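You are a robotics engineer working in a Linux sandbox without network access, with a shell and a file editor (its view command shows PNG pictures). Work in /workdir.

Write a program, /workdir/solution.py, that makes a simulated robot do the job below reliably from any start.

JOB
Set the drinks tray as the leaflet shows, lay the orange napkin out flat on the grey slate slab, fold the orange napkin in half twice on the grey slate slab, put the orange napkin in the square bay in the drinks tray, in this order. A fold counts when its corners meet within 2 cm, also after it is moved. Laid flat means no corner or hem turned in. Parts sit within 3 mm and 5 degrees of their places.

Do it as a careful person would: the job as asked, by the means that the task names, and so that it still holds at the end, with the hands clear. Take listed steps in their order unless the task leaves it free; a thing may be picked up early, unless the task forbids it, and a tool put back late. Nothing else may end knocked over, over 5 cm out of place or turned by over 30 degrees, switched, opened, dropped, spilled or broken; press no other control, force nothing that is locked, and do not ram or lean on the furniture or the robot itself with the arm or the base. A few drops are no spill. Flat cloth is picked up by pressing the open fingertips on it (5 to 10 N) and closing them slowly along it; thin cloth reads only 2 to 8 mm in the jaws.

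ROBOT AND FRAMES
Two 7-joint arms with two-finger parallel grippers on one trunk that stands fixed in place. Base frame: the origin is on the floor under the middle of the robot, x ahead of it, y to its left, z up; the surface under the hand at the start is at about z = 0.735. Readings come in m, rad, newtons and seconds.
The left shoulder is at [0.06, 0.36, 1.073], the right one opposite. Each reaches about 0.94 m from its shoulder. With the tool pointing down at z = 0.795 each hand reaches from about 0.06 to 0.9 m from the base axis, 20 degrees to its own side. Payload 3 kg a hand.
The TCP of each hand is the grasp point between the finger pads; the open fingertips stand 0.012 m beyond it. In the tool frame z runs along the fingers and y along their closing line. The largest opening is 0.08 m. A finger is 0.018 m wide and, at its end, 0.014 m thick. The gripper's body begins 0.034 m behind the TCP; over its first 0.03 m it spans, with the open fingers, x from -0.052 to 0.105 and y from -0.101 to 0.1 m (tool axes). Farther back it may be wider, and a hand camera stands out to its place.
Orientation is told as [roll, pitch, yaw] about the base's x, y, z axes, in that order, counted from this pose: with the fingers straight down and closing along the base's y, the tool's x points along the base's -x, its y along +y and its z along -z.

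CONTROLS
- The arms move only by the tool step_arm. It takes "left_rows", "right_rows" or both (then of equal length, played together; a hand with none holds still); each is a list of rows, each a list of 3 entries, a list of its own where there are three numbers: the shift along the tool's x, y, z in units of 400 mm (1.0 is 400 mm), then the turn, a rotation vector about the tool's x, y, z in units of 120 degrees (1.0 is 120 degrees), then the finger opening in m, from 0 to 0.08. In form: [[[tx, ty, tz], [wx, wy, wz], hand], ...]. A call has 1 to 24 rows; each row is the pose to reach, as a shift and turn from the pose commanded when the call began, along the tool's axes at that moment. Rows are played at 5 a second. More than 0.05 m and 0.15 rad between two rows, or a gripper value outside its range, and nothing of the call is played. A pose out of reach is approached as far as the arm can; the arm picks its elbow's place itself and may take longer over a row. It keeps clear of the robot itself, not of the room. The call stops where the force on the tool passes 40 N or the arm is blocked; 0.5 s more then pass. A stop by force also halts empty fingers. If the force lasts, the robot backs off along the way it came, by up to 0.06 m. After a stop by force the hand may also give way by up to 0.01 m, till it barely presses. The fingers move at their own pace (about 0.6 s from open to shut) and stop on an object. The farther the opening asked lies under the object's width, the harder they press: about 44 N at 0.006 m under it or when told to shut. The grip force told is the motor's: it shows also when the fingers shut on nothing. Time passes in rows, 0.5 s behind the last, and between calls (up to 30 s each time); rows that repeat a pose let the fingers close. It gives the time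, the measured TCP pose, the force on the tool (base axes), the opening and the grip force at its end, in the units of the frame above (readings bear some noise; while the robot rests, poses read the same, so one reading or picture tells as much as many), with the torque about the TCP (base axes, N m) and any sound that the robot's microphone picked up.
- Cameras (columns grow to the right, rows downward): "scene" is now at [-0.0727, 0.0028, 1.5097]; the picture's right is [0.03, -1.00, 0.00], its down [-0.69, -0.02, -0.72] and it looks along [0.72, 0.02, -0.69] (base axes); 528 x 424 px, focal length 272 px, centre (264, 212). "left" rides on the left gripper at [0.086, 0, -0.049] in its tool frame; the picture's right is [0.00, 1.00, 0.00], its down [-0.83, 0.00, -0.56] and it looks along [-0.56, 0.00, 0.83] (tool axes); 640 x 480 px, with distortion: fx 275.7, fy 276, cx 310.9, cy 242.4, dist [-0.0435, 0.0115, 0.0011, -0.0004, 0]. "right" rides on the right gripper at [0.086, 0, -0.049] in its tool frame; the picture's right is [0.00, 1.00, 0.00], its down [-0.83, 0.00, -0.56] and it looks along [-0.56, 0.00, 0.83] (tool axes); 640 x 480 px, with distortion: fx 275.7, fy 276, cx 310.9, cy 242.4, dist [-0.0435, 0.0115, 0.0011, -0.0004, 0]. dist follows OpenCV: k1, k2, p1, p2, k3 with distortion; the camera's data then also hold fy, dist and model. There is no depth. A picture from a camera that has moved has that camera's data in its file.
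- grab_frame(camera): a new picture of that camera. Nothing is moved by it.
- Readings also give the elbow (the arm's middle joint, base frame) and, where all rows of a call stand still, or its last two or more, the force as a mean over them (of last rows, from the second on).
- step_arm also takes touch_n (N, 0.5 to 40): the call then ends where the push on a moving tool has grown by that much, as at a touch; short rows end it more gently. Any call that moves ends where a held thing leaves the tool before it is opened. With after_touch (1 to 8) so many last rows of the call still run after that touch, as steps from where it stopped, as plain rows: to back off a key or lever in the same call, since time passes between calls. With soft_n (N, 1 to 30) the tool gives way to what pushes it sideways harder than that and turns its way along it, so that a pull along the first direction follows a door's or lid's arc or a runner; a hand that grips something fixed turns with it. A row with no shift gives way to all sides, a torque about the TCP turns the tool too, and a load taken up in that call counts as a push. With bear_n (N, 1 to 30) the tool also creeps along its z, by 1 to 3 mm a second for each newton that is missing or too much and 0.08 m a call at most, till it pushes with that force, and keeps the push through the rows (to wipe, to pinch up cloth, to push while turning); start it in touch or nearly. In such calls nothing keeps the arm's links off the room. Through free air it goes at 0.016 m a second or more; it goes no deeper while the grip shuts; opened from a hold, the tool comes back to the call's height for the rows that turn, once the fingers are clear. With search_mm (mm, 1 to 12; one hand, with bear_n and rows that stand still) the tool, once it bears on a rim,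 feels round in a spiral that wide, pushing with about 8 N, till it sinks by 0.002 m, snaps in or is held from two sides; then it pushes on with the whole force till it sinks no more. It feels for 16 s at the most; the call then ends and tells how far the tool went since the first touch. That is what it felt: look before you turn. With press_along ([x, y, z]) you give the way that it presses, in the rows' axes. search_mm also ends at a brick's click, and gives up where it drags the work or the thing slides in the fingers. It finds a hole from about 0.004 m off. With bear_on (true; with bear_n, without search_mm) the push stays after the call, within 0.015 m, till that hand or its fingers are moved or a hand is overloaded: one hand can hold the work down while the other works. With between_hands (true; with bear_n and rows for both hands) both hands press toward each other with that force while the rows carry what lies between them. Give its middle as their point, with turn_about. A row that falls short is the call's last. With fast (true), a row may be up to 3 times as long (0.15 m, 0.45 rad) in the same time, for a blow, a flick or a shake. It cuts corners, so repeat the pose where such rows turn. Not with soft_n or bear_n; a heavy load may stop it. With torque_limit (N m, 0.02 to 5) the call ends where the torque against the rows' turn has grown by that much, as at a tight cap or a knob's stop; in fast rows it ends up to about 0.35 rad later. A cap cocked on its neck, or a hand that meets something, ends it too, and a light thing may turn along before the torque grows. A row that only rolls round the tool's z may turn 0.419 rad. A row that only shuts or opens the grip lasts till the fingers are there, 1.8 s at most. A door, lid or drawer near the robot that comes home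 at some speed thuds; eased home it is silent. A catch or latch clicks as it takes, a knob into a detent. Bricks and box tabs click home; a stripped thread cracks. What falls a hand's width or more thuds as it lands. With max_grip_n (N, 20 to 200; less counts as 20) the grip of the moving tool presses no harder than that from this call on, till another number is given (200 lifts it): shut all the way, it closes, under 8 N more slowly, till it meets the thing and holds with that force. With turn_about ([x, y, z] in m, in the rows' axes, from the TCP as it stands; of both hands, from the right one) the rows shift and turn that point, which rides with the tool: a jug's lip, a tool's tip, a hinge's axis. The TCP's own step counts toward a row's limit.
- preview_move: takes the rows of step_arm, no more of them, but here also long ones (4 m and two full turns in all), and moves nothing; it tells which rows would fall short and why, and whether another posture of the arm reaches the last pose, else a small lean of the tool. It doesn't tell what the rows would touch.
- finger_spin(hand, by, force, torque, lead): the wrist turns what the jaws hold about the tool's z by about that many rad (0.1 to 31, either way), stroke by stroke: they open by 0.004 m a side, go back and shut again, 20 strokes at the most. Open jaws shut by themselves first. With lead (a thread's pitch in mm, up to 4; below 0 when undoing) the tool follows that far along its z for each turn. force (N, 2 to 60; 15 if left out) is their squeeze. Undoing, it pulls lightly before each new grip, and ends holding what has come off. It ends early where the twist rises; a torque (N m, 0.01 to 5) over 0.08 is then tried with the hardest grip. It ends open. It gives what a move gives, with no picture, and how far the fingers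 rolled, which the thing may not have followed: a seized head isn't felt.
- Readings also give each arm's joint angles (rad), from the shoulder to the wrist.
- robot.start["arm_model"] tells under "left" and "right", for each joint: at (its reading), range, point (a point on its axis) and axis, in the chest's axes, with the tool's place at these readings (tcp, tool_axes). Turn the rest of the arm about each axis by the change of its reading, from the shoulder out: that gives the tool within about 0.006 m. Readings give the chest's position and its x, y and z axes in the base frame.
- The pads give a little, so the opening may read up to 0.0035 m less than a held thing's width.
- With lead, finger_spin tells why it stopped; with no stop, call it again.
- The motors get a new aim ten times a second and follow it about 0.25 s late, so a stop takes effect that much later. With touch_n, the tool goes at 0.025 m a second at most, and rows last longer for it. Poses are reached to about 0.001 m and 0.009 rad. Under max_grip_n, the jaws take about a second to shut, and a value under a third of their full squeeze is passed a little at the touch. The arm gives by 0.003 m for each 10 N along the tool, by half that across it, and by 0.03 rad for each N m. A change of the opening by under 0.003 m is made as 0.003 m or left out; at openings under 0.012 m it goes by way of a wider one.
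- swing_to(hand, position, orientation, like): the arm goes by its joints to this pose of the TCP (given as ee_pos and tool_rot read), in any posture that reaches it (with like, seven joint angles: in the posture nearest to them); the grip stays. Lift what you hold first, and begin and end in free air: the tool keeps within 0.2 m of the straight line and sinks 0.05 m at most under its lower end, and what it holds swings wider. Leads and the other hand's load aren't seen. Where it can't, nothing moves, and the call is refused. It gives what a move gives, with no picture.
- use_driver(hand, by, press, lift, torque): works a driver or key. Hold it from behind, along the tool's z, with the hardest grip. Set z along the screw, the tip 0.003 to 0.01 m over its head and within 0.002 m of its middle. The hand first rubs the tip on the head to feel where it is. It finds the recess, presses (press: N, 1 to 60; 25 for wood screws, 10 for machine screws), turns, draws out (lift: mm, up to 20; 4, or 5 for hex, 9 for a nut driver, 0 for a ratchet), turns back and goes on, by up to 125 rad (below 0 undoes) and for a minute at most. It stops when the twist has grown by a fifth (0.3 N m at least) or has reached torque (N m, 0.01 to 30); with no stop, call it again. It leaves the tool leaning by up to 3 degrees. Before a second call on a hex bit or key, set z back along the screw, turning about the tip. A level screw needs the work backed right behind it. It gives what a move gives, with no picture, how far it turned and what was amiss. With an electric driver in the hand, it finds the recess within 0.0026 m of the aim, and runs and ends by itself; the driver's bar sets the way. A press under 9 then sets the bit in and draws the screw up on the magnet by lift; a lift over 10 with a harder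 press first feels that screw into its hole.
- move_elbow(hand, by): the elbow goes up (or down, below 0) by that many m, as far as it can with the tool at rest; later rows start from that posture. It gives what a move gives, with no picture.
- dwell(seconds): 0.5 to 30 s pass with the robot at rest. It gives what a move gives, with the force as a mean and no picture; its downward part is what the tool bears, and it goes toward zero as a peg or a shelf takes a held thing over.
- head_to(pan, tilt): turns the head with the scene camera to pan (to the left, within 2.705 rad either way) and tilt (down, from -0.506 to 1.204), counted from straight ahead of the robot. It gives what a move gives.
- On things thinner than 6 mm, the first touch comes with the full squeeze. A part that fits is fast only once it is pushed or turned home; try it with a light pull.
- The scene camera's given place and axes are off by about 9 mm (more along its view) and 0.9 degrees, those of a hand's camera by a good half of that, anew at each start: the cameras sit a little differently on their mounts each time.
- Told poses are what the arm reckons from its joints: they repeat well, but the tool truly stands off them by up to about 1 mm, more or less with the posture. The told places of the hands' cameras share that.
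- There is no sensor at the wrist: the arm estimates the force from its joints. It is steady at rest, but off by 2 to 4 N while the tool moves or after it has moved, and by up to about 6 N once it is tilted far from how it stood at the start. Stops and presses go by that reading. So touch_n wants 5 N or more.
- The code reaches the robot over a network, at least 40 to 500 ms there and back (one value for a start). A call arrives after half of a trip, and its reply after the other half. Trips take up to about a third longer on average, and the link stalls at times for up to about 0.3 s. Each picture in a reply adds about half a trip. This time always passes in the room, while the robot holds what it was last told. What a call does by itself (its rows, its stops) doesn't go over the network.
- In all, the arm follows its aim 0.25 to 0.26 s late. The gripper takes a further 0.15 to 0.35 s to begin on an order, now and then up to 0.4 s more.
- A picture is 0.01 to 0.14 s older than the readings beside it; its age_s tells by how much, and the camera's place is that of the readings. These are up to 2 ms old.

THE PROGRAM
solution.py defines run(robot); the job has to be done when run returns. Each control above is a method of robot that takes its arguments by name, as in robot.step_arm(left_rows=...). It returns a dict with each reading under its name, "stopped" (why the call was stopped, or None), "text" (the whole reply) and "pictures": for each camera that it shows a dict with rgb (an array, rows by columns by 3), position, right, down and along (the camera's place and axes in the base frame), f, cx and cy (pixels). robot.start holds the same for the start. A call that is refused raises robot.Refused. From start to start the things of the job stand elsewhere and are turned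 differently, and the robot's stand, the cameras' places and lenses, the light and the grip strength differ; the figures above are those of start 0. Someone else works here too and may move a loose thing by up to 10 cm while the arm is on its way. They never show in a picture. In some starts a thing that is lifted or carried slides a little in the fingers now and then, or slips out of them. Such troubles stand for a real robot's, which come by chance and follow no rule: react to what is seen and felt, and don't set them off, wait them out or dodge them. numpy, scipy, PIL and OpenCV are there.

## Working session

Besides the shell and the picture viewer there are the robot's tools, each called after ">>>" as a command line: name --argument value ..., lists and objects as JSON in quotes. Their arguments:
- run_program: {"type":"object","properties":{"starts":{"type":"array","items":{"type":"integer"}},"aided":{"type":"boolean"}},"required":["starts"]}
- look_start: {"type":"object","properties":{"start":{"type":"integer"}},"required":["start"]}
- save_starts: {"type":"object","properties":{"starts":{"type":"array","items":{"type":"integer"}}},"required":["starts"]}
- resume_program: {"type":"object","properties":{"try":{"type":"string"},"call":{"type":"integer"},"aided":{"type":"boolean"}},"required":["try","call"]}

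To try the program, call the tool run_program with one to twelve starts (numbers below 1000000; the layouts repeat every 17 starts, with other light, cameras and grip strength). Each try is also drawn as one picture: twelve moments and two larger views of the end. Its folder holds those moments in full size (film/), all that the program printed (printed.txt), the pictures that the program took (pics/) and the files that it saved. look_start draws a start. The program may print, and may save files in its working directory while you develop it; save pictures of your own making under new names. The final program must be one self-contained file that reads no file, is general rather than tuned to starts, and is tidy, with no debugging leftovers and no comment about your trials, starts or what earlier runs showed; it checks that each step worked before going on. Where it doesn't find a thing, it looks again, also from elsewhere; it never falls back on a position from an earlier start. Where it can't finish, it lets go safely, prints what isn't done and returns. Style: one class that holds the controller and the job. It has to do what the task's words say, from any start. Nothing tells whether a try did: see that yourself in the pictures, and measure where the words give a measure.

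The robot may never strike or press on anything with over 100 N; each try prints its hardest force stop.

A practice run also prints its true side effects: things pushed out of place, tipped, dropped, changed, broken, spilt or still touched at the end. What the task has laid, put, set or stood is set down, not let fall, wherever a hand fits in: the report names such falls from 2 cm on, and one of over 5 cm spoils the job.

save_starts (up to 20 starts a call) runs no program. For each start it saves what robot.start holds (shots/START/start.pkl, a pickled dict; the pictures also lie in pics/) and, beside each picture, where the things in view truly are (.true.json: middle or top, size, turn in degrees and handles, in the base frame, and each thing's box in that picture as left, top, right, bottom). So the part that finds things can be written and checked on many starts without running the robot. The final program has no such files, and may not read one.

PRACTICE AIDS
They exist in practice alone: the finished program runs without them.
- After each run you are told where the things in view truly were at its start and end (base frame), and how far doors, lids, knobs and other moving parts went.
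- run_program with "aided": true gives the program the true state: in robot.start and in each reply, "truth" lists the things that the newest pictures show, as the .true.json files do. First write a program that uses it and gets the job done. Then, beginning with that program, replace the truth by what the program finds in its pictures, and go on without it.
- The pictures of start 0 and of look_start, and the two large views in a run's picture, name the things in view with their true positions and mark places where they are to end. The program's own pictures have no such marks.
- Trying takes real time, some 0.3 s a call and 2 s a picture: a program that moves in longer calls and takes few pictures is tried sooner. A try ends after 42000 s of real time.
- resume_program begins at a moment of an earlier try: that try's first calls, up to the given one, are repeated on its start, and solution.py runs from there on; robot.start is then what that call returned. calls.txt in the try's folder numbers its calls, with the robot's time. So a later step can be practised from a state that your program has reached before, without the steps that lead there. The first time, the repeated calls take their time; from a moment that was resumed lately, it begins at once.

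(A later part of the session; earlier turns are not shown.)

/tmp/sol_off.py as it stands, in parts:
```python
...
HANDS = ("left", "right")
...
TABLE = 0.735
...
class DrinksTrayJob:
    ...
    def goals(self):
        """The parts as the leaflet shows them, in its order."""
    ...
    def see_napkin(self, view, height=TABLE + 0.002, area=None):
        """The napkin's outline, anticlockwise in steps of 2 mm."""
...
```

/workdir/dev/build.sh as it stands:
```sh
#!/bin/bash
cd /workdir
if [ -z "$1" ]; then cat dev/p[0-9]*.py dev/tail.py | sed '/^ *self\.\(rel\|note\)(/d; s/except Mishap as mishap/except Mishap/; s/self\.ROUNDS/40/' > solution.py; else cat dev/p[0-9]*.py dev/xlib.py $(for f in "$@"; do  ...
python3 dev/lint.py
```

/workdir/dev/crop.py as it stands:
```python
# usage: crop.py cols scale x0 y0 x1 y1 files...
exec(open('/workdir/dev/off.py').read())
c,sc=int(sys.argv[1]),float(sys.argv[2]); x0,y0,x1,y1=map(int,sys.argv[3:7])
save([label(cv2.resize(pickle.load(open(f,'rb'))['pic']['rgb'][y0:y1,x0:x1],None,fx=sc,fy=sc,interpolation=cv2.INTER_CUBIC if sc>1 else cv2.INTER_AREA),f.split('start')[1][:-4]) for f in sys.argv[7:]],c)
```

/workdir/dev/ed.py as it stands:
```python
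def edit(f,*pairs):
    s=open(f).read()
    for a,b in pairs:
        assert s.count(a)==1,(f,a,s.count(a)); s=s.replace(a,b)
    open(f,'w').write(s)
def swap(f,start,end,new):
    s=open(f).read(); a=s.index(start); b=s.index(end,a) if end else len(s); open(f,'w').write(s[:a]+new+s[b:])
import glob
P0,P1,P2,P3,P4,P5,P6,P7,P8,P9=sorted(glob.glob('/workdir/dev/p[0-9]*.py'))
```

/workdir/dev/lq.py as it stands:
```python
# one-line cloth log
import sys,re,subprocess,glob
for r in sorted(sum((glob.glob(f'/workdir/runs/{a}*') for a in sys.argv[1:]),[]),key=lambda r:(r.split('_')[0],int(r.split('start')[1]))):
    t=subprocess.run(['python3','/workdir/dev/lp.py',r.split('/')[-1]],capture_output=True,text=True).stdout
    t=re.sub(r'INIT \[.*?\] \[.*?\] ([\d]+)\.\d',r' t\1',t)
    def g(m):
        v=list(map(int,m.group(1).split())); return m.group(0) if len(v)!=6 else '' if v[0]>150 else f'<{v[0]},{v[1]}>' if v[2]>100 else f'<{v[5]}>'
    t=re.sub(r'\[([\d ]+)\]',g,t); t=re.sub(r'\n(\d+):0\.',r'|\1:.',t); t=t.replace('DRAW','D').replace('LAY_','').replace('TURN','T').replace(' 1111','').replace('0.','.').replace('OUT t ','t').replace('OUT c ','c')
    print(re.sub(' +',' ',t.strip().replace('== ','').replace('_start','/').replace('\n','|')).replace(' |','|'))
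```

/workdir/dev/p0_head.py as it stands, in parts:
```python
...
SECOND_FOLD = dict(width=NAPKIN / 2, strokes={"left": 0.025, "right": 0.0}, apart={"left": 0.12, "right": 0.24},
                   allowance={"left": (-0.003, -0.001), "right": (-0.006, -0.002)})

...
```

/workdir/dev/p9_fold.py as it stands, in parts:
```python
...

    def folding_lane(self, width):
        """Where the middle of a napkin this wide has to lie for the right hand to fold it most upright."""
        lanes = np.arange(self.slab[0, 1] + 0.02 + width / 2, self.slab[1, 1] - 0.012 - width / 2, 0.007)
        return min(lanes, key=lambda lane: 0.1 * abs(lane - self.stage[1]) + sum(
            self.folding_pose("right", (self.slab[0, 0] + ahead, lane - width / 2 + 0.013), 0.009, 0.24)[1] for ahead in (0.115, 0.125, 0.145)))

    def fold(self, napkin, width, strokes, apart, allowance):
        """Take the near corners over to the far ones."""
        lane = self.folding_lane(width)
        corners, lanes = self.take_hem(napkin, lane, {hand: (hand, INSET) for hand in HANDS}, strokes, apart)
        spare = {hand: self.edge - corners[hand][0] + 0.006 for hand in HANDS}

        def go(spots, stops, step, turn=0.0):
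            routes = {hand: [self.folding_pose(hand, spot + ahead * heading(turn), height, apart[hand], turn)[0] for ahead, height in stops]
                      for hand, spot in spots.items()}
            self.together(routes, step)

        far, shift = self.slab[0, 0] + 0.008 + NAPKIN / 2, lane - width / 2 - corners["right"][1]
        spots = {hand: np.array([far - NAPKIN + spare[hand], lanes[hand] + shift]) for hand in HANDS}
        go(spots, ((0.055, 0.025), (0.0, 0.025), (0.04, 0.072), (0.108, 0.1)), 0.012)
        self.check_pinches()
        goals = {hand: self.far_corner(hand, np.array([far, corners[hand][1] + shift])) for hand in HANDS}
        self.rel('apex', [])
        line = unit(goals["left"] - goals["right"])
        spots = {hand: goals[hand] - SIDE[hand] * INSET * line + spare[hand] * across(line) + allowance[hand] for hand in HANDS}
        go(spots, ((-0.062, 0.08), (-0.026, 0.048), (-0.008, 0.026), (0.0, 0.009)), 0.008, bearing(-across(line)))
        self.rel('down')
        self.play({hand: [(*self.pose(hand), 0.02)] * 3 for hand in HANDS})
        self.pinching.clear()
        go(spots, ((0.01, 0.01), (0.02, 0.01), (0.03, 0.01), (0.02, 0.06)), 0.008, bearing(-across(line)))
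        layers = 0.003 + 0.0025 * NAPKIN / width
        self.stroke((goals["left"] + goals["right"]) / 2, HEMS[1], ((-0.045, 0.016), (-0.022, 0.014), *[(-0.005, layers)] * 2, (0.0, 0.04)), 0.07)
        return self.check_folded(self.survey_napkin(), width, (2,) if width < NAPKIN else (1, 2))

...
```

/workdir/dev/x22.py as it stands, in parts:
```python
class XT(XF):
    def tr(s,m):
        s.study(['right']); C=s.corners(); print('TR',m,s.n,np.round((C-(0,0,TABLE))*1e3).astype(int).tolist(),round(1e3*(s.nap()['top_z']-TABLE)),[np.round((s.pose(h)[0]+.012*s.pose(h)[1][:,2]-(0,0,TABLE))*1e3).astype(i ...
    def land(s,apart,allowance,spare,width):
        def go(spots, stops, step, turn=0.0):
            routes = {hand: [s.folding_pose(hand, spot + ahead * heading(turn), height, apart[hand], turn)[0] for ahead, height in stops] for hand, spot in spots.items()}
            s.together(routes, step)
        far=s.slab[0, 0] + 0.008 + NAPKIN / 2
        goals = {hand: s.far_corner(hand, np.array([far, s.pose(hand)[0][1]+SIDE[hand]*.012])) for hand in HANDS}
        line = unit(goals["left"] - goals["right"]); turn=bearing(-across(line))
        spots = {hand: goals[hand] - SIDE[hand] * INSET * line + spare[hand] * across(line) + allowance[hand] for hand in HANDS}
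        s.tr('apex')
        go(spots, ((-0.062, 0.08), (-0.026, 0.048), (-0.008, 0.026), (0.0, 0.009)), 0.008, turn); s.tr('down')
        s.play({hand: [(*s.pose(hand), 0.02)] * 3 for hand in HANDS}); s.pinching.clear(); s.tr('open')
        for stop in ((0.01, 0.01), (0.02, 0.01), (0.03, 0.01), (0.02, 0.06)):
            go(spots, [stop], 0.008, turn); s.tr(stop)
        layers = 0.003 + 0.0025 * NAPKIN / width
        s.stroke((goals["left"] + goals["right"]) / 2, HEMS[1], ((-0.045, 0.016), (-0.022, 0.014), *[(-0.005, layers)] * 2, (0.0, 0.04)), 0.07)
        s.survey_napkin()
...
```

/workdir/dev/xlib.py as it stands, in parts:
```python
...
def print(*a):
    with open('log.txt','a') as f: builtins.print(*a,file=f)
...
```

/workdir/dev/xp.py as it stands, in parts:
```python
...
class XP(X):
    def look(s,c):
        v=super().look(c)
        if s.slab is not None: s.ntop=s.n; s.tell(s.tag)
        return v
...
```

View /workdir/v/a.png

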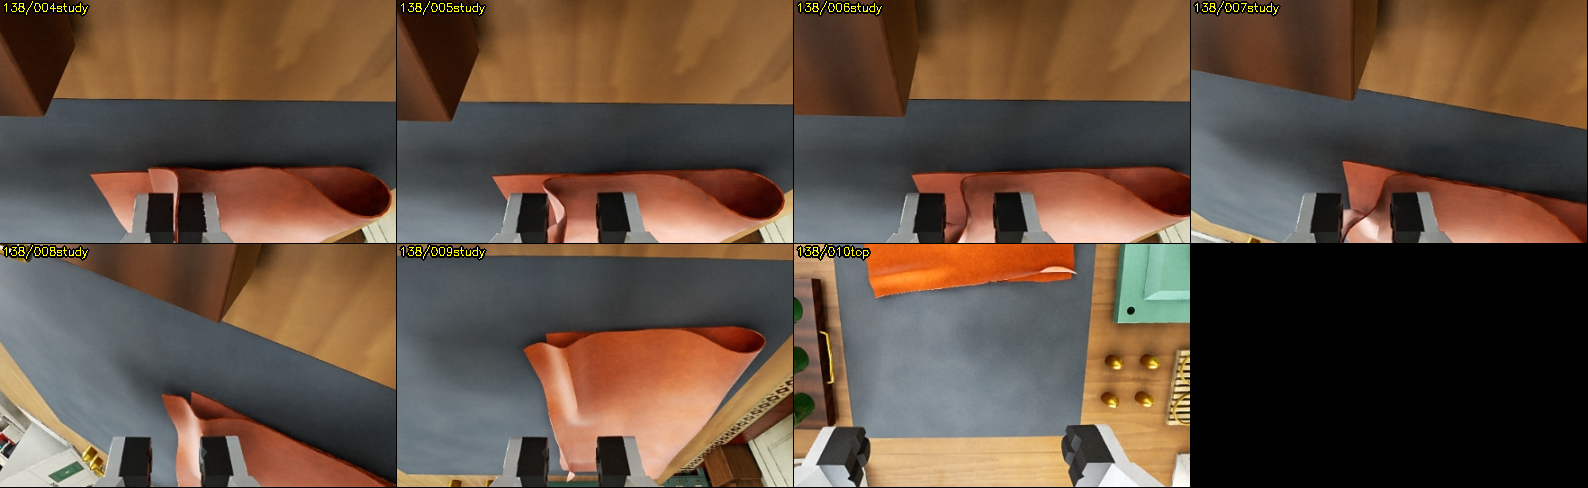

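```bash
cd /workdir; python3 - <<'E'
exec(open('/workdir/dev/ed.py').read())
edit('/workdir/dev/x22.py',("""        go(spots, ((-0.062, 0.08), (-0.026, 0.048), (-0.008, 0.026), (0.0, 0.009)), 0.008, turn); s.tr('down')
""","""        go(spots, ((-0.065, 0.075), (-0.032, 0.04), (-0.012, 0.018)), 0.008, turn); s.tr('near')
        slid={hand: s.hem_ahead(hand, goals[hand]) for hand in HANDS}; print('TR slid',slid,goals)
        spots={hand: spots[hand]+(slid[hand],0) for hand in HANDS}
        go(spots, ((0.0, 0.009),), 0.006, turn); s.tr('down')
"""),("""        for stop in ((0.01, 0.01), (0.02, 0.01), (0.03, 0.01), (0.02, 0.06)):
            go(spots, [stop], 0.008, turn); s.tr(stop)
""","""        go(spots, ((0.01, 0.01), (0.02, 0.01), (0.03, 0.01), (0.02, 0.06)), 0.008, turn); s.tr('up')
"""))
edit(P9,("    def folding_lane(",'''    def hem_ahead(self, hand, corner):
        """How far the lying hem has slid ahead of this corner, as the hand sees it from close by."""
        napkin = self.see_napkin(self.look(hand), TABLE + 0.004)
        offsets = napkin.outline - corner if napkin else np.zeros((0, 2))
        near = offsets[np.all(np.abs(offsets) < (0.025, 0.02), axis=1), 0]
        return np.percentile(near, 90) if len(near) > 8 else 0.0

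    def folding_lane('''))
E
dev/build.sh xp.py xf.py x22.py
```

```text
UNUSED {'run'}
```

>>> resume_program --try "045_start138" --call 347 --aided true

```text
start 138: the program ran to its end; ended at 731 s after 23 calls; force stops 0; side effects: none; picture: runs/047_start138/film.png
truly, at the start (base frame, m): walnut drinks tray middle [0.768, -0.121, 0.746], turned 89.0 degrees; walnut wine decanter middle [0.834, -0.383, 0.799], turned -37.0 degrees; amber glass stopper middle [0.655, -0.351, 0.753], turned 99.0 degrees; green liqueur glass middle [0.524, -0.009, 0.762], turned -158.0 degrees; green liqueur glass middle [0.607, -0.051, 0.762], turned -98.0 degrees; green liqueur glass middle [0.612, -0.175, 0.762], turned 101.0 degrees; green liqueur glass middle [0.569, 0.068, 0.762], turned -89.0 degrees; green liqueur glass middle [0.612, -0.257, 0.762], turned -163.0 degrees; green liqueur glass middle [0.525, -0.321, 0.762], turned -138.0 degrees; yellow olive pot middle [0.654, -0.425, 0.759], turned -81.0 degrees; yellow pot lid middle [0.567, -0.409, 0.75], turned -79.0 degrees; orange napkin middle [0.711, 0.222, 0.752], its own corners [[0.747, 0.256, 0.736], [0.753, 0.17, 0.764], [0.749, 0.187, 0.766], [0.68, 0.33, 0.736]], 30% lying open; grey slate slab top [0.72, 0.263, 0.735], turned 0.0 degrees; square bay in the drinks tray top [0.766, -0.216, 0.743], turned 89.0 degrees; wooden stopper ring middle [0.738, -0.392, 0.743], turned -90.0 degrees; green roof middle [0.645, 0.547, 0.759], turned -90.0 degrees
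truly, at the end (base frame, m): walnut drinks tray middle [0.768, -0.121, 0.746], turned 89.0 degrees; walnut wine decanter middle [0.723, -0.086, 0.807], turned -13.0 degrees; amber glass stopper middle [0.723, -0.085, 0.875], turned 88.0 degrees; green liqueur glass middle [0.835, -0.017, 0.77], turned -172.0 degrees; green liqueur glass middle [0.771, 0.041, 0.77], turned -90.0 degrees; green liqueur glass middle [0.707, -0.015, 0.77], turned 90.0 degrees; green liqueur glass middle [0.835, 0.04, 0.77], turned -74.0 degrees; green liqueur glass middle [0.707, 0.043, 0.77], turned 114.0 degrees; green liqueur glass middle [0.771, -0.015, 0.77], turned -116.0 degrees; yellow olive pot middle [0.818, -0.086, 0.767], turned -63.0 degrees; yellow pot lid middle [0.819, -0.086, 0.799], turned -56.0 degrees; orange napkin middle [0.617, 0.269, 0.738], its own corners [[0.673, 0.138, 0.736], [0.673, 0.136, 0.747], [0.676, 0.398, 0.75], [0.685, 0.399, 0.736]], 50% lying open; grey slate slab top [0.72, 0.263, 0.735], turned 0.0 degrees; square bay in the drinks tray top [0.766, -0.216, 0.743], turned 89.0 degrees; brass acorn cap middle [0.785, 0.465, 0.747], turned -90.0 degrees; brass acorn cap middle [0.84, 0.465, 0.747], turned -90.0 degrees
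```

```bash
cd /workdir; grep "^TR\|^C \|MISHAP\|CRASH" runs/047_start138/log.txt | cut -c1-190 | head -20; python3 dev/crop.py 3 1 120 130 560 400 runs/047_start138/00[5-9]*.pkl runs/047_start138/010*.pkl
```

```text
TR apex 3 [[677, 139, 1], [550, 124, 120], [552, 384, 101], [669, 398, 1]] 120 [[553, 367, 99], [550, 138, 99]]
TR near 4 [[676, 139, 1], [635, 133, 39], [633, 404, 20], [675, 399, 1]] 39 [[634, 386, 18], [635, 147, 19]]
TR slid {'left': np.float64(0.004998770145078046), 'right': np.float64(0.00021441001187223491)} {'left': array([0.6695, 0.3982]), 'right': array([0.6745, 0.1362])}
TR down 7 [[673, 138, 1], [648, 132, 29], [650, 403, 13], [685, 398, 1]] 29 [[651, 386, 10], [648, 146, 9]]
TR open 8 [[673, 138, 1], [646, 151, 32], [642, 392, 28], [685, 398, 1]] 32 [[651, 385, 11], [648, 147, 9]]
TR up 9 [[673, 138, 1], [673, 136, 12], [676, 398, 15], [685, 398, 1]] 19 [[671, 390, 59], [669, 144, 60]]
C 10 [[673, 138, 1], [673, 136, 12], [676, 398, 15], [685, 399, 1]] top 19 open 0.5 gaps [ 11  17 260 261 262 264]
```

View /workdir/v/a.png

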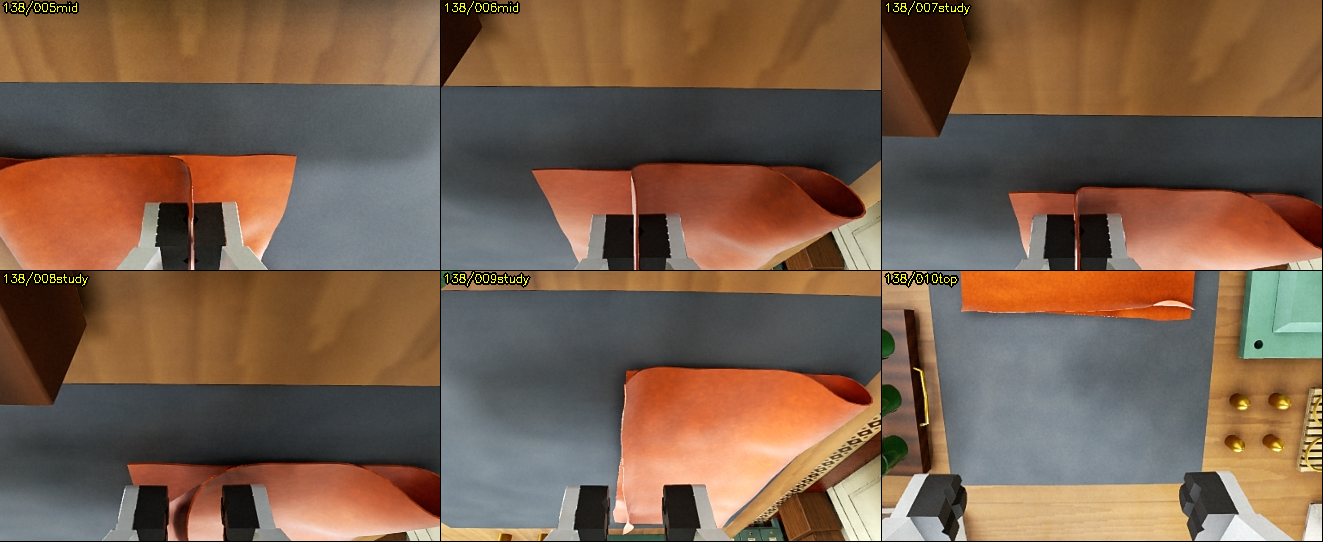

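```bash
cd /workdir; ls runs/039_start94 runs/040_start106 | head; python3 dev/t_free.py 1 037 038 | cut -c1-150; grep -n "go(spots" dev/bak03*/p9* | cut -c1-200
```

```text
runs/039_start94:

runs/040_start106:
t65 | u   1 dep 16, 15 err -10, -3 | u   1 dep 22,  1 err   3,  1
t66 | u  -2 dep 19, 10 err  -6,  0 | u  -1 dep 21, -1 err   2,  0
t67 | u   6 dep 23,  6 err   7,-12 | u  -8 dep 12,  2 err -11, 11
t68 | u  -8 dep 21,  7 err   4, -2 | u -11 dep  5,-31 err   9, 26
t70 | u  -1 dep 16, 13 err  -8,  3 | u  -5 dep 20,  1 err  -1, -2
t80 | u  -5 dep 21,  7 err  -1, -4 | u   2 dep 22, -5 err   2,  2
t81 | u  -1 dep 23,  6 err  -1,  0 | u  -3 dep 22,  1 err   4, -1
037 0 7 err [-2.1 -2.6] [5.8 4.4] vs u [ 0.04 -2.09] 5.8 corr dep 0.87 u sd 4.1
037 1 6 err [-0.2  1.8] [5.1 4.3] vs u [1.17 2.57] 3.1 corr dep 0.99 u sd 3.4
t83 | u   2 dep 25,  8 err  -2, -3 | u   0 dep 13, -3 err  -2,  4
t85 | u   3 dep 18,  0 err  -9, -7 | u   4 dep 19,  8 err  -2, -4
t86 | u   3 dep 25,  8 err   1, -1 | u  -8 dep 20, -3 err  -5,  0
t86 | u   3 dep 22,  9 err  -5,  7 | u -12 dep  6,  0 err  -8, 14
t87 | u   3 dep 21,  6 err  -5,  2 | u  -9 dep 19, -7 err   2,  7
t89 | u   2 dep 23,  7 err  -3, -1 | u   2 dep  9, -8 err  -7,  8
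t90 | u   0 dep 22,  8 err  -3, -1 | u   2 dep 21, -3 err  -1, -3
t91 | u   7 dep 24,  8 err  -6,  5 | u -10 dep  5, 10 err  -3,  3
t92 | u  -8 dep 27,  8 err  -7,  0 | u  -1 dep 23,  2 err   3, -3
038 0 9 err [-4.3  0.1] [2.8 3.9] vs u [ 0.11 -4.52] 2.8 corr dep 0.43 u sd 3.8
038 1 9 err [-2.6  2.9] [3.5 5.7] vs u [ 0.13 -2.09] 3.4 corr dep 0.69 u sd 5.8
dev/bak034/p9_fold.py:56:        def go(spots, stops, step, turn=0.0):
dev/bak034/p9_fold.py:66:        go(spots, ((0.05, 0.025), (-0.003, 0.025), (0.037, 0.075), (0.11, 0.105)), 0.012)
dev/bak034/p9_fold.py:71:        go(spots, ((0.0, 0.009),), 0.008, bearing(-across(line)))
dev/bak034/p9_fold.py:75:        go(spots, ((0.02, 0.01), (0.04, 0.011), (0.03, 0.06)), 0.008, bearing(-across(line)))
dev/bak035/p9_fold.py:56:        def go(spots, stops, step, turn=0.0):
dev/bak035/p9_fold.py:66:        go(spots, ((0.055, 0.025), (0.0, 0.025), (0.04, 0.075), (0.113, 0.105)), 0.012)
dev/bak035/p9_fold.py:71:        go(spots, ((0.0, 0.009),), 0.008, bearing(-across(line)))
dev/bak035/p9_fold.py:75:        go(spots, ((0.02, 0.01), (0.04, 0.011), (0.03, 0.06)), 0.008, bearing(-across(line)))
dev/bak037/p9_fold.py:92:        def go(spots, stops, step, turn=0.0):
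dev/bak037/p9_fold.py:102:        go(spots, ((0.055, 0.025), (0.0, 0.025), (0.04, 0.075), (0.113, 0.105)), 0.012)
dev/bak037/p9_fold.py:107:        go(spots, ((0.0, 0.009),), 0.008, bearing(-across(line)))
dev/bak037/p9_fold.py:111:        go(spots, ((0.02, 0.01), (0.04, 0.011), (0.03, 0.06)), 0.008, bearing(-across(line)))
```

```bash
cd /workdir; ls dev | grep bak | tr '\n' ' '; sed -n '/def fold(/,/def check_folded/p' dev/bak037/p9_fold.py | cut -c1-190; grep -n "INSET" dev/bak037/p0_head.py; sed -n '/def fold(/,/def check_folded/p' dev/p9_fold.py | head -5; grep -c hem_ahead dev/p9_fold.py
```

```text
bak034 bak035 bak037 bak041     def fold(self, napkin):
        """Take the near corners over to the far ones."""
        lane = self.stage[1] + (length(napkin.sides[3]) - NAPKIN) / 2
        corners, lanes = self.take_hem(napkin, lane, {hand: (hand, INSET) for hand in HANDS}, APART)
        spare = {hand: self.edge - corners[hand][0] + 0.006 for hand in HANDS}

        def go(spots, stops, step, turn=0.0):
            routes = {hand: [self.folding_pose(hand, spot + ahead * heading(turn), height, turn) for ahead, height in stops]
                      for hand, spot in spots.items()}
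            self.together(routes, step)
            self.check_pinches()
            for hand in self.pinching:
                self.check_arrival(hand, routes[hand][-1][0])

        far, shift = self.slab[0, 0] + 0.006 + NAPKIN / 2, self.stage[1] - NAPKIN / 2 - corners["right"][1]
        spots = {hand: np.array([far - NAPKIN + spare[hand], lanes[hand] + shift]) for hand in HANDS}
        go(spots, ((0.055, 0.025), (0.0, 0.025), (0.04, 0.075), (0.113, 0.105)), 0.012)
        goals = {hand: self.far_corner(hand, np.array([far, corners[hand][1] + shift])) for hand in HANDS}
        self.rel('apex', [])
        line = unit(goals["left"] - goals["right"])
        spots = {hand: goals[hand] - SIDE[hand] * (INSET - 0.004) * line + spare[hand] * across(line) for hand in HANDS}
        go(spots, ((0.0, 0.009),), 0.008, bearing(-across(line)))
        self.rel('down')
        self.play({hand: [(*self.pose(hand), 0.02)] * 3 for hand in HANDS})
        self.pinching.clear()
        go(spots, ((0.02, 0.01), (0.04, 0.011), (0.03, 0.06)), 0.008, bearing(-across(line)))
        return self.check_folded(self.survey_napkin(), NAPKIN / 2 * round(2 * length(napkin.sides[3]) / NAPKIN))

    def check_folded(self, napkin, width):
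101:APART, INSET = {"left": 0.0, "right": 0.35}, 0.013
    def fold(self, napkin, width, strokes, apart, allowance):
        """Take the near corners over to the far ones."""
        lane = self.folding_lane(width)
        corners, lanes = self.take_hem(napkin, lane, {hand: (hand, INSET) for hand in HANDS}, strokes, apart)
        spare = {hand: self.edge - corners[hand][0] + 0.006 for hand in HANDS}
1
```

```bash
cd /workdir; python3 - <<'E'
exec(open('/workdir/dev/ed.py').read())
swap(P9,"    def hem_ahead(","    def folding_lane(","")
edit(P9,("(0.04, 0.072), (0.108, 0.1)), 0.012)","(0.04, 0.074), (0.111, 0.103)), 0.012)"),
("((-0.062, 0.08), (-0.026, 0.048), (-0.008, 0.026), (0.0, 0.009))","((-0.05, 0.063), (-0.02, 0.03), (0.0, 0.009))"))
edit(P0,('allowance={"left": (-0.003, -0.001), "right": (-0.006, -0.002)})','allowance={"left": (-0.001, -0.001), "right": (-0.004, -0.002)})'))
E
sed -n '/def first_grip/,/def open_out/p' dev/p8_cloth.py; python3 dev/lq.py 043 | cut -c1-1100
```

```text
    def first_grip(self, napkin, choice, top_only, folded):
        """Spot, axes and opening for picking the napkin up; a narrow pinch takes only the top layer."""
        inset, opening = (0.024, 0.032) if top_only or folded else (0.017, 0.044)
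        grips = self.hem_grips(napkin, inset)[:5] or [(napkin.centre, self.footing("left", napkin.centre, YAWS[::6]))]
        if folded:
            side = unit(napkin.sides[1])
            spot = napkin.points[2] - 0.06 * side + (inset + 0.004) * across(side)
            grips = [(spot, self.footing("left", spot, self.either_way("left", spot, bearing(side))))]
        return *grips[choice % len(grips)], opening

    def take_next_corner(self):
        """Lay the napkin down aslant and take the corner that trails with the left hand; tells whether that is next to the right hand's."""
        place, yaws = self.right_place(), {"left": self.yaw_of("left"), "right": ABREAST["right"]}
        span = self.hang(place + (-0.07, 0.04), 1.0, 0.34, yaws)
        slant = min(np.clip(np.arccos(min(NAPKIN / (span + 0.035), 1.0)), 0.4, 0.75) + 0.2,
                    np.arcsin(min((self.slab[1, 1] - 0.065 - place[1]) / span, 1.0)))
        self.lay({"left": (place + span * heading(slant), 0.03, yaws["left"]), "right": (place, 0.035, yaws["right"])},
                 heading(slant + 0.15 - np.pi / 2), 0.19, 0.06)
        corner = self.outermost(self.leave_to_right_hand(), lambda points: points @ heading(slant + 1.75) - (length(points - place) < 0.14))
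        apart = place - corner.point
        if length(apart) < 0.175:
            self.release(["right"])
            self.make_room_for("left")
        else:
            self.carry({"right": [(corner.point + max(length(apart), 0.2) * unit(apart), 0.03, bearing(-apart))]})
        self.pinch_corner("left", corner.point, corner.ways[1], 0.05)
        return 0.175 <= length(apart) < 0.31

    def open_out(self, spot, axes, opening):
043/130 t433|79:.3 0101 OPEN p1.9 t288~2 p1.8 S321 L.67 c238~1 p1.8 S236 H.77 L.77|86:.79 D|87:.97 FOLD D|88:.96|93:.5 <7,7> T|94:.49 <7,8>|95:.49 <7,8> FOLD D|96:.49 <7,9>|101:.26 <14> STOW tray 102 [.2 . 1.7] [.94] T|103:.26 <13> D|104:.27 <15> tray 112 [-.2 .1 -.8] [.94] 1110 <14> END
043/131 t435|79:.42 0001 OPEN p11.0 t250~2 p1.9 S289 L.78 c228~0 p2.2 S236 H.85 L.70|86:.74 D|87:.96 FOLD D|88:.95|93:.5 <9,13> T|94:.5 <9,13> FOLD D|95:.5 <10,13>|100:.27 <17> STOW tray 101 [ 1.3 -.8 -2.1] [.94] T|102:.26 <17> D|103:.26 <17> tray 111 [-.1 -.3 .3] [.92] <19> END
043/132 t494|82:.36 0001 OPEN p2.4 t286~0 p2.0 S317 L.83 c238~0 p1.9 S237 H.76 L.75|89:.79 D|90:.98 FOLD D|91:.95 SWING right False [ .38 -.56 1.03] True [-2.44 1.12 2.05 2.58 -.94 1.43 -.03] [ . . -.] None|96:.49 <8,11> T|97:.5 <8,11>|98:.49 <8,11> FOLD D|99:.5 <8,11>|104:.27 1101 <16> STOW tray 105 [ .2 -.5 -3.1] [.97] T|106:.26 0111 <16> D|107:.26 <19> tray 115 [ .1 -. .9] [.97] 0111 <14> END
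043/133 t600|105:.27 0001 OPEN p2.3 t271~26 p2.5 S294 L.54 c164~1 p2.2 t328~1 p.0 p2.6 S335 L.51 c187~12 p2.0 S223 H.54 H.53 H.54 H.53 L.88 !r(arm)|120:.84 1010 D|121:.91 1010 WIPE|122:.93 0010 TAKE p2.2 p2.6 S234 H.81 L.67|127:.72 1011 D|128:.95 1010 WIPE|129:.97 1011 TAKE p2.2 p2.2 S235 H.83 L.71|134:.75 1011 D|135:.96 1011 WIPE|136:.96 1010 OPEN p2.2 t305~3 p1.7 S321 L.69 c223~8 p4.6 S233 H.75 L.63|143:.68 1001 D|144:.94 1011 WIPE|145:.95 1011 TAKE p2.2 p2.2 S234 H.81 L.68|150:.74 1001 D|151:.95 1011 WIPE|152:.95 1011 TAKE p2.2 p2.2 S235 H.84 L.70|157:.74 1001 D|158:.96 1011 WIPE|159:.96 1011 OPEN p1.9 t252~23 p2.6 S247 L.45 c191~48 p3.4 S210 H.20 H.19 H.20 H.20 L.42 !r(arm)|169:.43 0000 D|170:.45 0001 OPEN p2.2 t196~96 p1.8 t253~1 p2.0 S286 L.79 c203~13 p2.6 S208 H.68 L.63|179:.68 1110 D|180:.91 D|181:.92 1011 WIPE Not done: lay the napkin out flat, fold the napkin twice, put the napkin in the bay (the napkin does not lie flat) END
043/134 t401|79:.32 0101 OPEN p2.3 t267~1 p2.0 S317 L.77 c243~1 p2.0 S235 H.81 L.70|86:.75 D|87:.97 FOLD D|88:.96 MIS right scoop>pinches|90:.9 D|91:.97 D|92:.95|97:.5 1001 <13,23> MIS fold>folded|98:.5 1001 OPEN p3.9 t284~35 p2.0 S295 L.64 c184~2 p2.0 S186 H.81 L.72|105:.79 D|106:.96 FOLD D|107:.96|112:.5 <8,9> T|113:.5 <7,9>|114:.5 <6,8> FOLD D|115:.5 <7,9>|120:.27 <9> STOW tray 121 [.5 1.4 .3] [.92] T|122:.26 <9> D|123:.26 <14> tray 131 [ .1 -.1 -.1] [.88] <8> END
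043/135 t660|127:.3 0001 OPEN p2.0 t253~15 p2.0 S295 L.37 c204~0 p2.0 S235 H.70 L.62|134:.67 D|135:.97 FOLD D|136:.96|141:.49 <9,10> T|142:.5 <9,10>|143:.49 <8,10> FOLD D|144:.49 <9,13>|149:.26 <9> STOW tray 150 [ .8 -. 4.5] [.92] T|151:.27 <9> D|152:.27 <10> tray 160 [ .2 -.6 -1.4] [.9] <10> END
043/136 t473|81:.31 0101 OPEN p9.0 t276~0 p1.6 S323 L.81 c238~1 p2.1 S237 H.83 L.76|88:.78 D|89:.97 FOLD D !l(force)|90:.96|95:.51 <9,13> T|96:.51 <10,13>|97:.5 <9,13> FOLD D|98:.51 <10,10>|103:.26 <12> STOW tray 104 [ .4 .1 -1.4] [.98] T|105:.26 <12>|106:.27 <11> D|107:.26 <12> tray 115 [ .2 -.2 .3] [.99] 0111 <12> END
043/137
043/138 t459|79:.3 0010 OPEN p2.1 t291~2 p2.1 S317 L.80 c237~1 p2.1 S236 H.84 L.72|86:.76 D|87:.96 FOLD D|88:.94|93:.49 1001 <32,47> MIS fold>folded !l(reach)|94:.49 1001 OPEN p1.9 t240~1 p.0 p.0 p.0 MIS right pinch_corner|99:.35 0100 OPEN p1.9 t170~0 p1.7 t294~14 p1.7 S319 L.52 c220~1 p2.3 S236 H.57 L.53|108:.57 1011 D|109:.96 1011 WIPE|110:.96 1011 TAKE p2.1 p2.3 S230 H.89 L.69|115:.73 1011 D|116:.95 1010 WIPE|117:.96 1011 TAKE p2.1 !l(lost) p1.7 S230 H.85 L.71|122:.75 1011 D|123:.97 1011 WIPE|124:.97 1011 OPEN p2.1 t286~8 t292~4 p2.3 S308 L.55 c196~1 p8.9 S234 H.82 L.70|132:.72 1011 D|133:.94 1011 WIPE|134:.96 FOLD D|135:.94|140:.5 <10,11> T|141:.5 <10,10> FOLD D|142:.5 <10,10>|147:.26 1011 <12> STOW tray 148 [-.2 .1 -.1] [.94] T|149:.26 <12> D|150:.26 <13> tray 158 [ .1 -.2 .1] [.94] 0111 <15> END
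043/139 t400|79:.33 0001 OPEN p2.4 t266~1 p1.9 S294 L.86 c233~3 p1.9 S235 H.83 L.71|86:.72 D|87:.95 FOLD D|88:.94|93:.49 <3,12> T|94:.49 <3,13>|95:.5 <3,13> FOLD D|96:.49 <2,13>|101:.26 <17> STOW tray 102 [ .4 -.2 3.6] [.91] T|103:.26 1110 <22> D|104:.26 <22> tray 112 [ .2 -.4 -1.2] [.88] 0111 <25> END
043/140 t688|114:.4 1010 OPEN p1.9 t258~20 p.0 p.0 p.0 MIS right pinch_corner|119:.43 1100 D|120:.58 0100 OPEN p2.3 t210~23 p2.3 t239~17 p2.3 S253 L.79 c274~2 p1.9 S236 H.44 H.43 H.44 H.44 L.58|132:.54 0010 OPEN p11.8 !l(lost) MIS left trail>carry>pinches|133:.55 1010 OPEN p2.3 t249~18 !r(arm) MIS right pinch_corner>hover>arrival|135:.61 1100 D|136:.62 1100 OPEN p2.3 t220~26 !r(arm) MIS right pinch_corner>hover>arrival !r(arm)|138:.52 0110 D|139:.8 1110 OPEN p1.9 t288~1 p1.9 S323 L.49 c197~2 p1.9 S206 H.80 L.70|146:.72 D|147:.96 FOLD D|148:.95|153:.49 1101 <10,14> T|154:.49 <10,15>|155:.5 <10,14> FOLD D|156:.5 1011 <9,16> MIS right scoop>pinches|158:.5 0011 <9,16> D|159:.51 <9,15> D|160:.49 0111 <5,15> MIS right scoop>pinches|162:.48 0101 <15,23> D|163:.51 1101 <16,24> MIS fold>take_hem|164:.51 1101 OPEN p1.9 t268~3 p1.9 S303 L.53 c171~2 p1.9 t324~1 p1.9 S337 L.58 c229~2 p2.3 S233 H.81 L.71|175:.72 1011 D|176:.97 1110 WIPE|177:.97 1010 TAKE p2.3 p1.9 S222 H.81 L.72|182:.74 1011 D|183:.97 1010 WIPE|184:.98 FOLD D|185:.94|190:.51 <9,14> T|191:.51 <9,13>|192:.5 <9,14> FOLD D|193:.51 111
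043/141 t521|87:.25 0001 OPEN p1.6 t254~12 !r(arm) MIS right pinch_corner>hover>arrival|89:.37 1000 OPEN p8.3 t246~23 p1.4 S285 L.42 c221~2 p1.6 S235 H.65 L.69|96:.73 D|97:.98 FOLD D|98:.97|103:.51 <4,4> T|104:.51 <4,5>|105:.51 <4,4> FOLD D|106:.52 <4,4>|111:.26 <7> STOW tray 112 [ .3 -.1 1.2] [.88] T|113:.26 <7>|114:.26 1011 <7> D|115:.26 <10> tray 123 [-.1 -.2 -1.9] [.83] <10> END
```

```bash
cd /workdir; cat dev/t_tip.py | cut -c1-250; grep -n -B3 -A1 "MISHAP the right hand did not" runs/043_start14[01]/log.txt | cut -c1-330 | cut -d/ -f3-
```

```text
# raw close crops round the trailing tip: args RUN:shot
exec(open('/workdir/dev/off.py').read())
ims=[]
for a in sys.argv[1:]:
    r,n=a.split(':'); f=G(f'{r}/{int(n):03d}*.pkl')[0]; j,v=full(f); C=np.array(truth([v],'napkin')[0]['own_corners'])
    P=j.grid((0.50,0.10),(0.74,0.52),0.001)[::-1,::-1]+(0,pickle.load(open(os.path.dirname(f)+'/state.pk','rb'))['stage'][1]-0.335); c=j.plan_view(v,at(P,TABLE+.003))[0]
    im=label(c+1.0*(c-cv2.GaussianBlur(c,(0,0),3)),r[-3:]+'/'+n)
    for q in C:
        p=tuple(((P[0,0]-q[:2])/.001)[::-1].round().astype(int).tolist()); cv2.circle(im,p,2,(0,0,255),-1); cv2.putText(im,'%d'%(1e3*(q[2]-TABLE)),(p[0]+3,p[1]),0,0.35,(255,255,255),1)
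    ims.append(im)
save(ims,3)
log.txt-267-SHOT 134 mid 1105.1 open 0.56 top 0.794 [[741, 251, 8], [657, 396, 29], [675, 357, 4], [495, 204, 2]] sides [251. 169.  50. 236.]
log.txt-268-OUT t 249~18
log.txt-269-  !right [ -0.8  -0.4 103.4] 1110.9 1749.5 [0.5264, 0.206, 0.9184] [0.0, -0.002, 0.066] [0.7, -0.6, 0.0] 0.0452 0.0  ['right hand out of reach, approached as far as the arm can: row 16 (row 16: the arm would meet the other arm; short by 0.016 m and 0.0 rad)']
log.txt:270:MISHAP the right hand did not get to its place ['f', 'open_out', 'pinch_corner', 'hover', 'check_arrival'] 1110.9
log.txt-271-SWING right True [ 0.38 -0.56  1.03] True [-0.59 -0.48  0.03  2.67  0.02  0.95 -0.8 ] [-0.  0.  0.] None
--
log.txt-281-SHOT 137 mid 1190.5 open 0.47 top 0.789 [[670, 443, 50], [578, 309, 14], [488, 230, -91], [664, 250, 2]] sides [199. 166. 159. 200.]
log.txt-282-OUT t 220~26
log.txt-283-  !right [  9.5 -20.9 109.8] 1195.4 1900.1 [0.5355, 0.2211, 0.9248] [0.002, 0.002, 0.401] [0.6, -1.5, 0.1] 0.0448 0.2  ['right hand out of reach, approached as far as the arm can: row 12 (row 12: the arm would meet the other arm; short by 0.012 m and 0.122 rad)']
log.txt:284:MISHAP the right hand did not get to its place ['f', 'open_out', 'pinch_corner', 'hover', 'check_arrival'] 1195.4
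log.txt-285-  !right [  0.1  -0.6 -54.7] 1197.3 1904.1 [0.5356, 0.2205, 0.9301] [0.001, 0.002, 0.403] [0.4, -0.5, -0.7] 0.0399 0.1  ['right hand out of reach, approached as far as the arm can: row 5 (row 5: the arm would meet the other arm; short by 0.005 m and 0.0 rad)']
--
log.txt-184-SHOT 88 mid 557.9 open 0.37 top 0.781 [[481, 254, -49], [502, 236, 13], [667, 390, 1], [649, 357, 3]] sides [204.  68. 226.  38.]
log.txt-185-OUT t 254~12
log.txt-186-  !right [  1.9  -1.5 107.7] 562.3 664.8 [0.5294, 0.2394, 0.9227] [0.004, 0.002, 0.051] [-0.7, -1.7, 0.5] 0.0439 0.0  ['right hand out of reach, approached as far as the arm can: row 16 (row 16: the arm would meet the other arm; short by 0.019 m and 0.035 rad)']
log.txt:187:MISHAP the right hand did not get to its place ['f', 'open_out', 'pinch_corner', 'hover', 'check_arrival'] 562.3
log.txt-188-SHOT 89 top 578.8 open 0.37 top 0.768 [[481, 254, -49], [501, 236, 13], [668, 388, 1], [649, 357, 3]] sides [204.  68. 226.  36.]
```

```bash
cd /workdir; python3 dev/crop.py 4 0.62 0 0 640 480 runs/043_start133/10[67]*.pkl runs/043_start140/11[56]*.pkl runs/043_start140/12[12]*.pkl runs/043_start140/13[47]*.pkl runs/043_start141/0{88,90}*.pkl runs/043_start135/128*.pkl runs/043_start134/099*.pkl
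```

```text
(no output)
```

View /workdir/v/a.png

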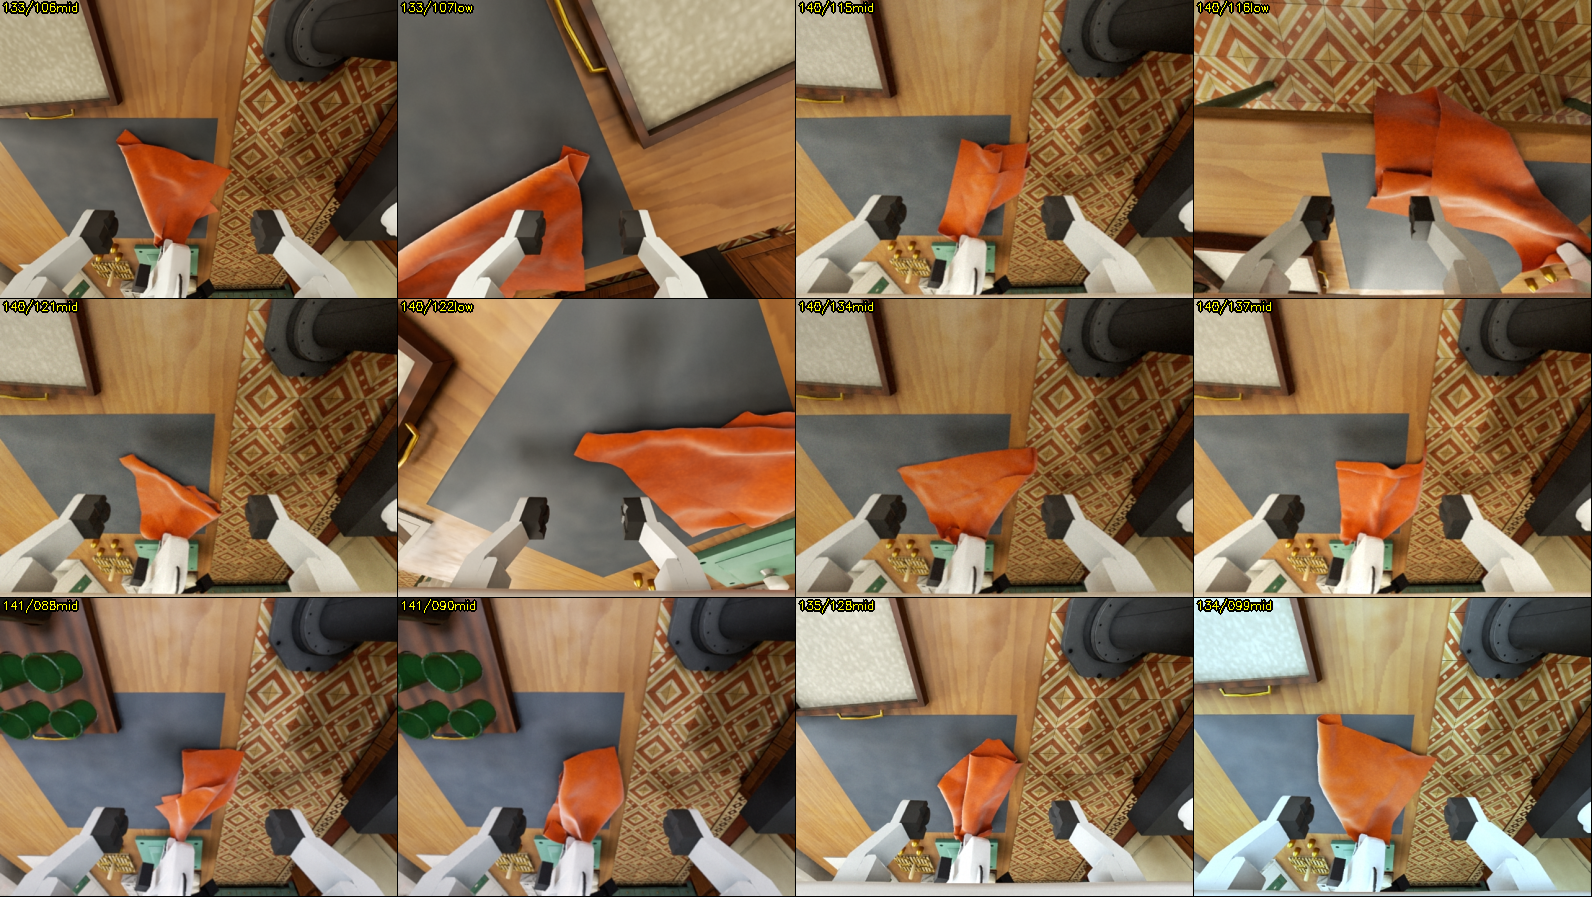

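```bash
cd /workdir; grep "^SHOT \(12[1289]\|13[56]\|14[45]\|159\|181\) " runs/043_start133/log.txt | cut -c1-170; grep "^SHOT \(109\|110\|117\|124\|133\|134\) " runs/043_start138/log.txt | cut -c1-170; grep -n grab_frame runs/043_start133/calls.txt | sed -n '128,129p'; cat dev/pv.py | head -12 | cut -c1-200; python3 dev/crop.py 4 1.0 130 60 520 400 runs/043_start133/{121,122,129,145}*.pkl runs/043_start138/{109,124,133,134}*.pkl
```

```text
SHOT 121 top 862.3 open 0.91 top 0.755 [[600, 146, 6], [800, 194, 5], [838, 421, 14], [593, 392, 14]] sides [246. 206. 230. 247.]
SHOT 122 top 890.8 open 0.93 top 0.748 [[603, 141, 5], [803, 192, 3], [841, 417, 13], [593, 391, 1]] sides [250. 206. 228. 250.]
SHOT 128 top 981.9 open 0.95 top 0.748 [[569, 160, 3], [810, 173, 1], [834, 417, 13], [581, 413, 1]] sides [253. 241. 245. 253.]
SHOT 129 top 1010.9 open 0.97 top 0.748 [[568, 160, 3], [814, 170, 1], [833, 419, 13], [575, 422, 1]] sides [262. 246. 250. 258.]
SHOT 135 top 1107.1 open 0.96 top 0.748 [[570, 159, 3], [815, 171, 1], [834, 419, 13], [580, 420, 1]] sides [261. 245. 249. 254.]
SHOT 136 top 1126.5 open 0.96 top 0.748 [[570, 159, 3], [817, 170, 1], [834, 419, 13], [580, 420, 1]] sides [261. 247. 250. 254.]
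SHOT 144 top 1279.0 open 0.94 top 0.757 [[580, 167, 1], [813, 178, 1], [836, 414, 22], [590, 426, 1]] sides [259. 233. 238. 247.]
SHOT 145 top 1298.1 open 0.95 top 0.757 [[580, 167, 1], [815, 175, 1], [836, 414, 22], [590, 426, 1]] sides [259. 235. 241. 247.]
SHOT 159 top 1534.7 open 0.96 top 0.756 [[570, 170, 1], [814, 172, 1], [838, 414, 21], [589, 431, 1]] sides [262. 244. 244. 250.]
SHOT 181 top 1901.8 open 0.92 top 0.75 [[576, 186, 13], [584, 422, 15], [821, 415, 1], [825, 208, 13]] sides [250. 236. 238. 207.]
SHOT 109 top 1039.2 open 0.96 top 0.748 [[833, 367, 3], [589, 358, 13], [570, 106, 1], [794, 144, 1]] sides [226. 244. 253. 227.]
SHOT 110 top 1061.4 open 0.96 top 0.748 [[833, 367, 3], [589, 358, 13], [570, 106, 1], [794, 144, 1]] sides [226. 244. 253. 227.]
SHOT 117 top 1183.5 open 0.96 top 0.747 [[833, 375, 3], [575, 363, 12], [577, 106, 1], [800, 150, 1]] sides [227. 258. 257. 227.]
SHOT 124 top 1298.5 open 0.97 top 0.748 [[837, 366, 3], [583, 360, 13], [572, 103, 1], [796, 142, 1]] sides [228. 254. 258. 227.]
SHOT 133 top 1473.4 open 0.94 top 0.753 [[573, 103, 1], [570, 357, 1], [833, 355, 18], [799, 142, 18]] sides [230. 254. 264. 216.]
SHOT 134 top 1495.1 open 0.96 top 0.754 [[573, 103, 1], [570, 357, 1], [833, 354, 18], [825, 114, 19]] sides [253. 254. 264. 240.]
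434:434 982.1 s grab_frame
442:442 1011.1 s grab_frame
# pv.py cols mm/px files: sharpened plan views round the napkin with true corners
exec(open('/workdir/dev/off.py').read())
ims=[]
for f in sys.argv[3:]:
    j,v=full(f); T=truth([v],'napkin')[0]; C=np.array(T['corners']+T['own_corners']); m=float(sys.argv[2])/1000
    P=j.grid(C[:,:2].min(0)-0.025,C[:,:2].max(0)+0.025,m)[::-1,::-1]; c=j.plan_view(v,at(P,C[:,2].min()+0.002))[0]
    im=label(c+1.2*(c-cv2.GaussianBlur(c,(0,0),3)),f.split('/')[-2].replace('start','')+'/'+os.path.basename(f)[:3])
    for q in T['own_corners']: cv2.circle(im,tuple(((P[0,0]-q[:2])/m)[::-1].round().astype(int).tolist()),2,(0,0,255),-1)
    ims.append(im)
save(ims,int(sys.argv[1]))
```

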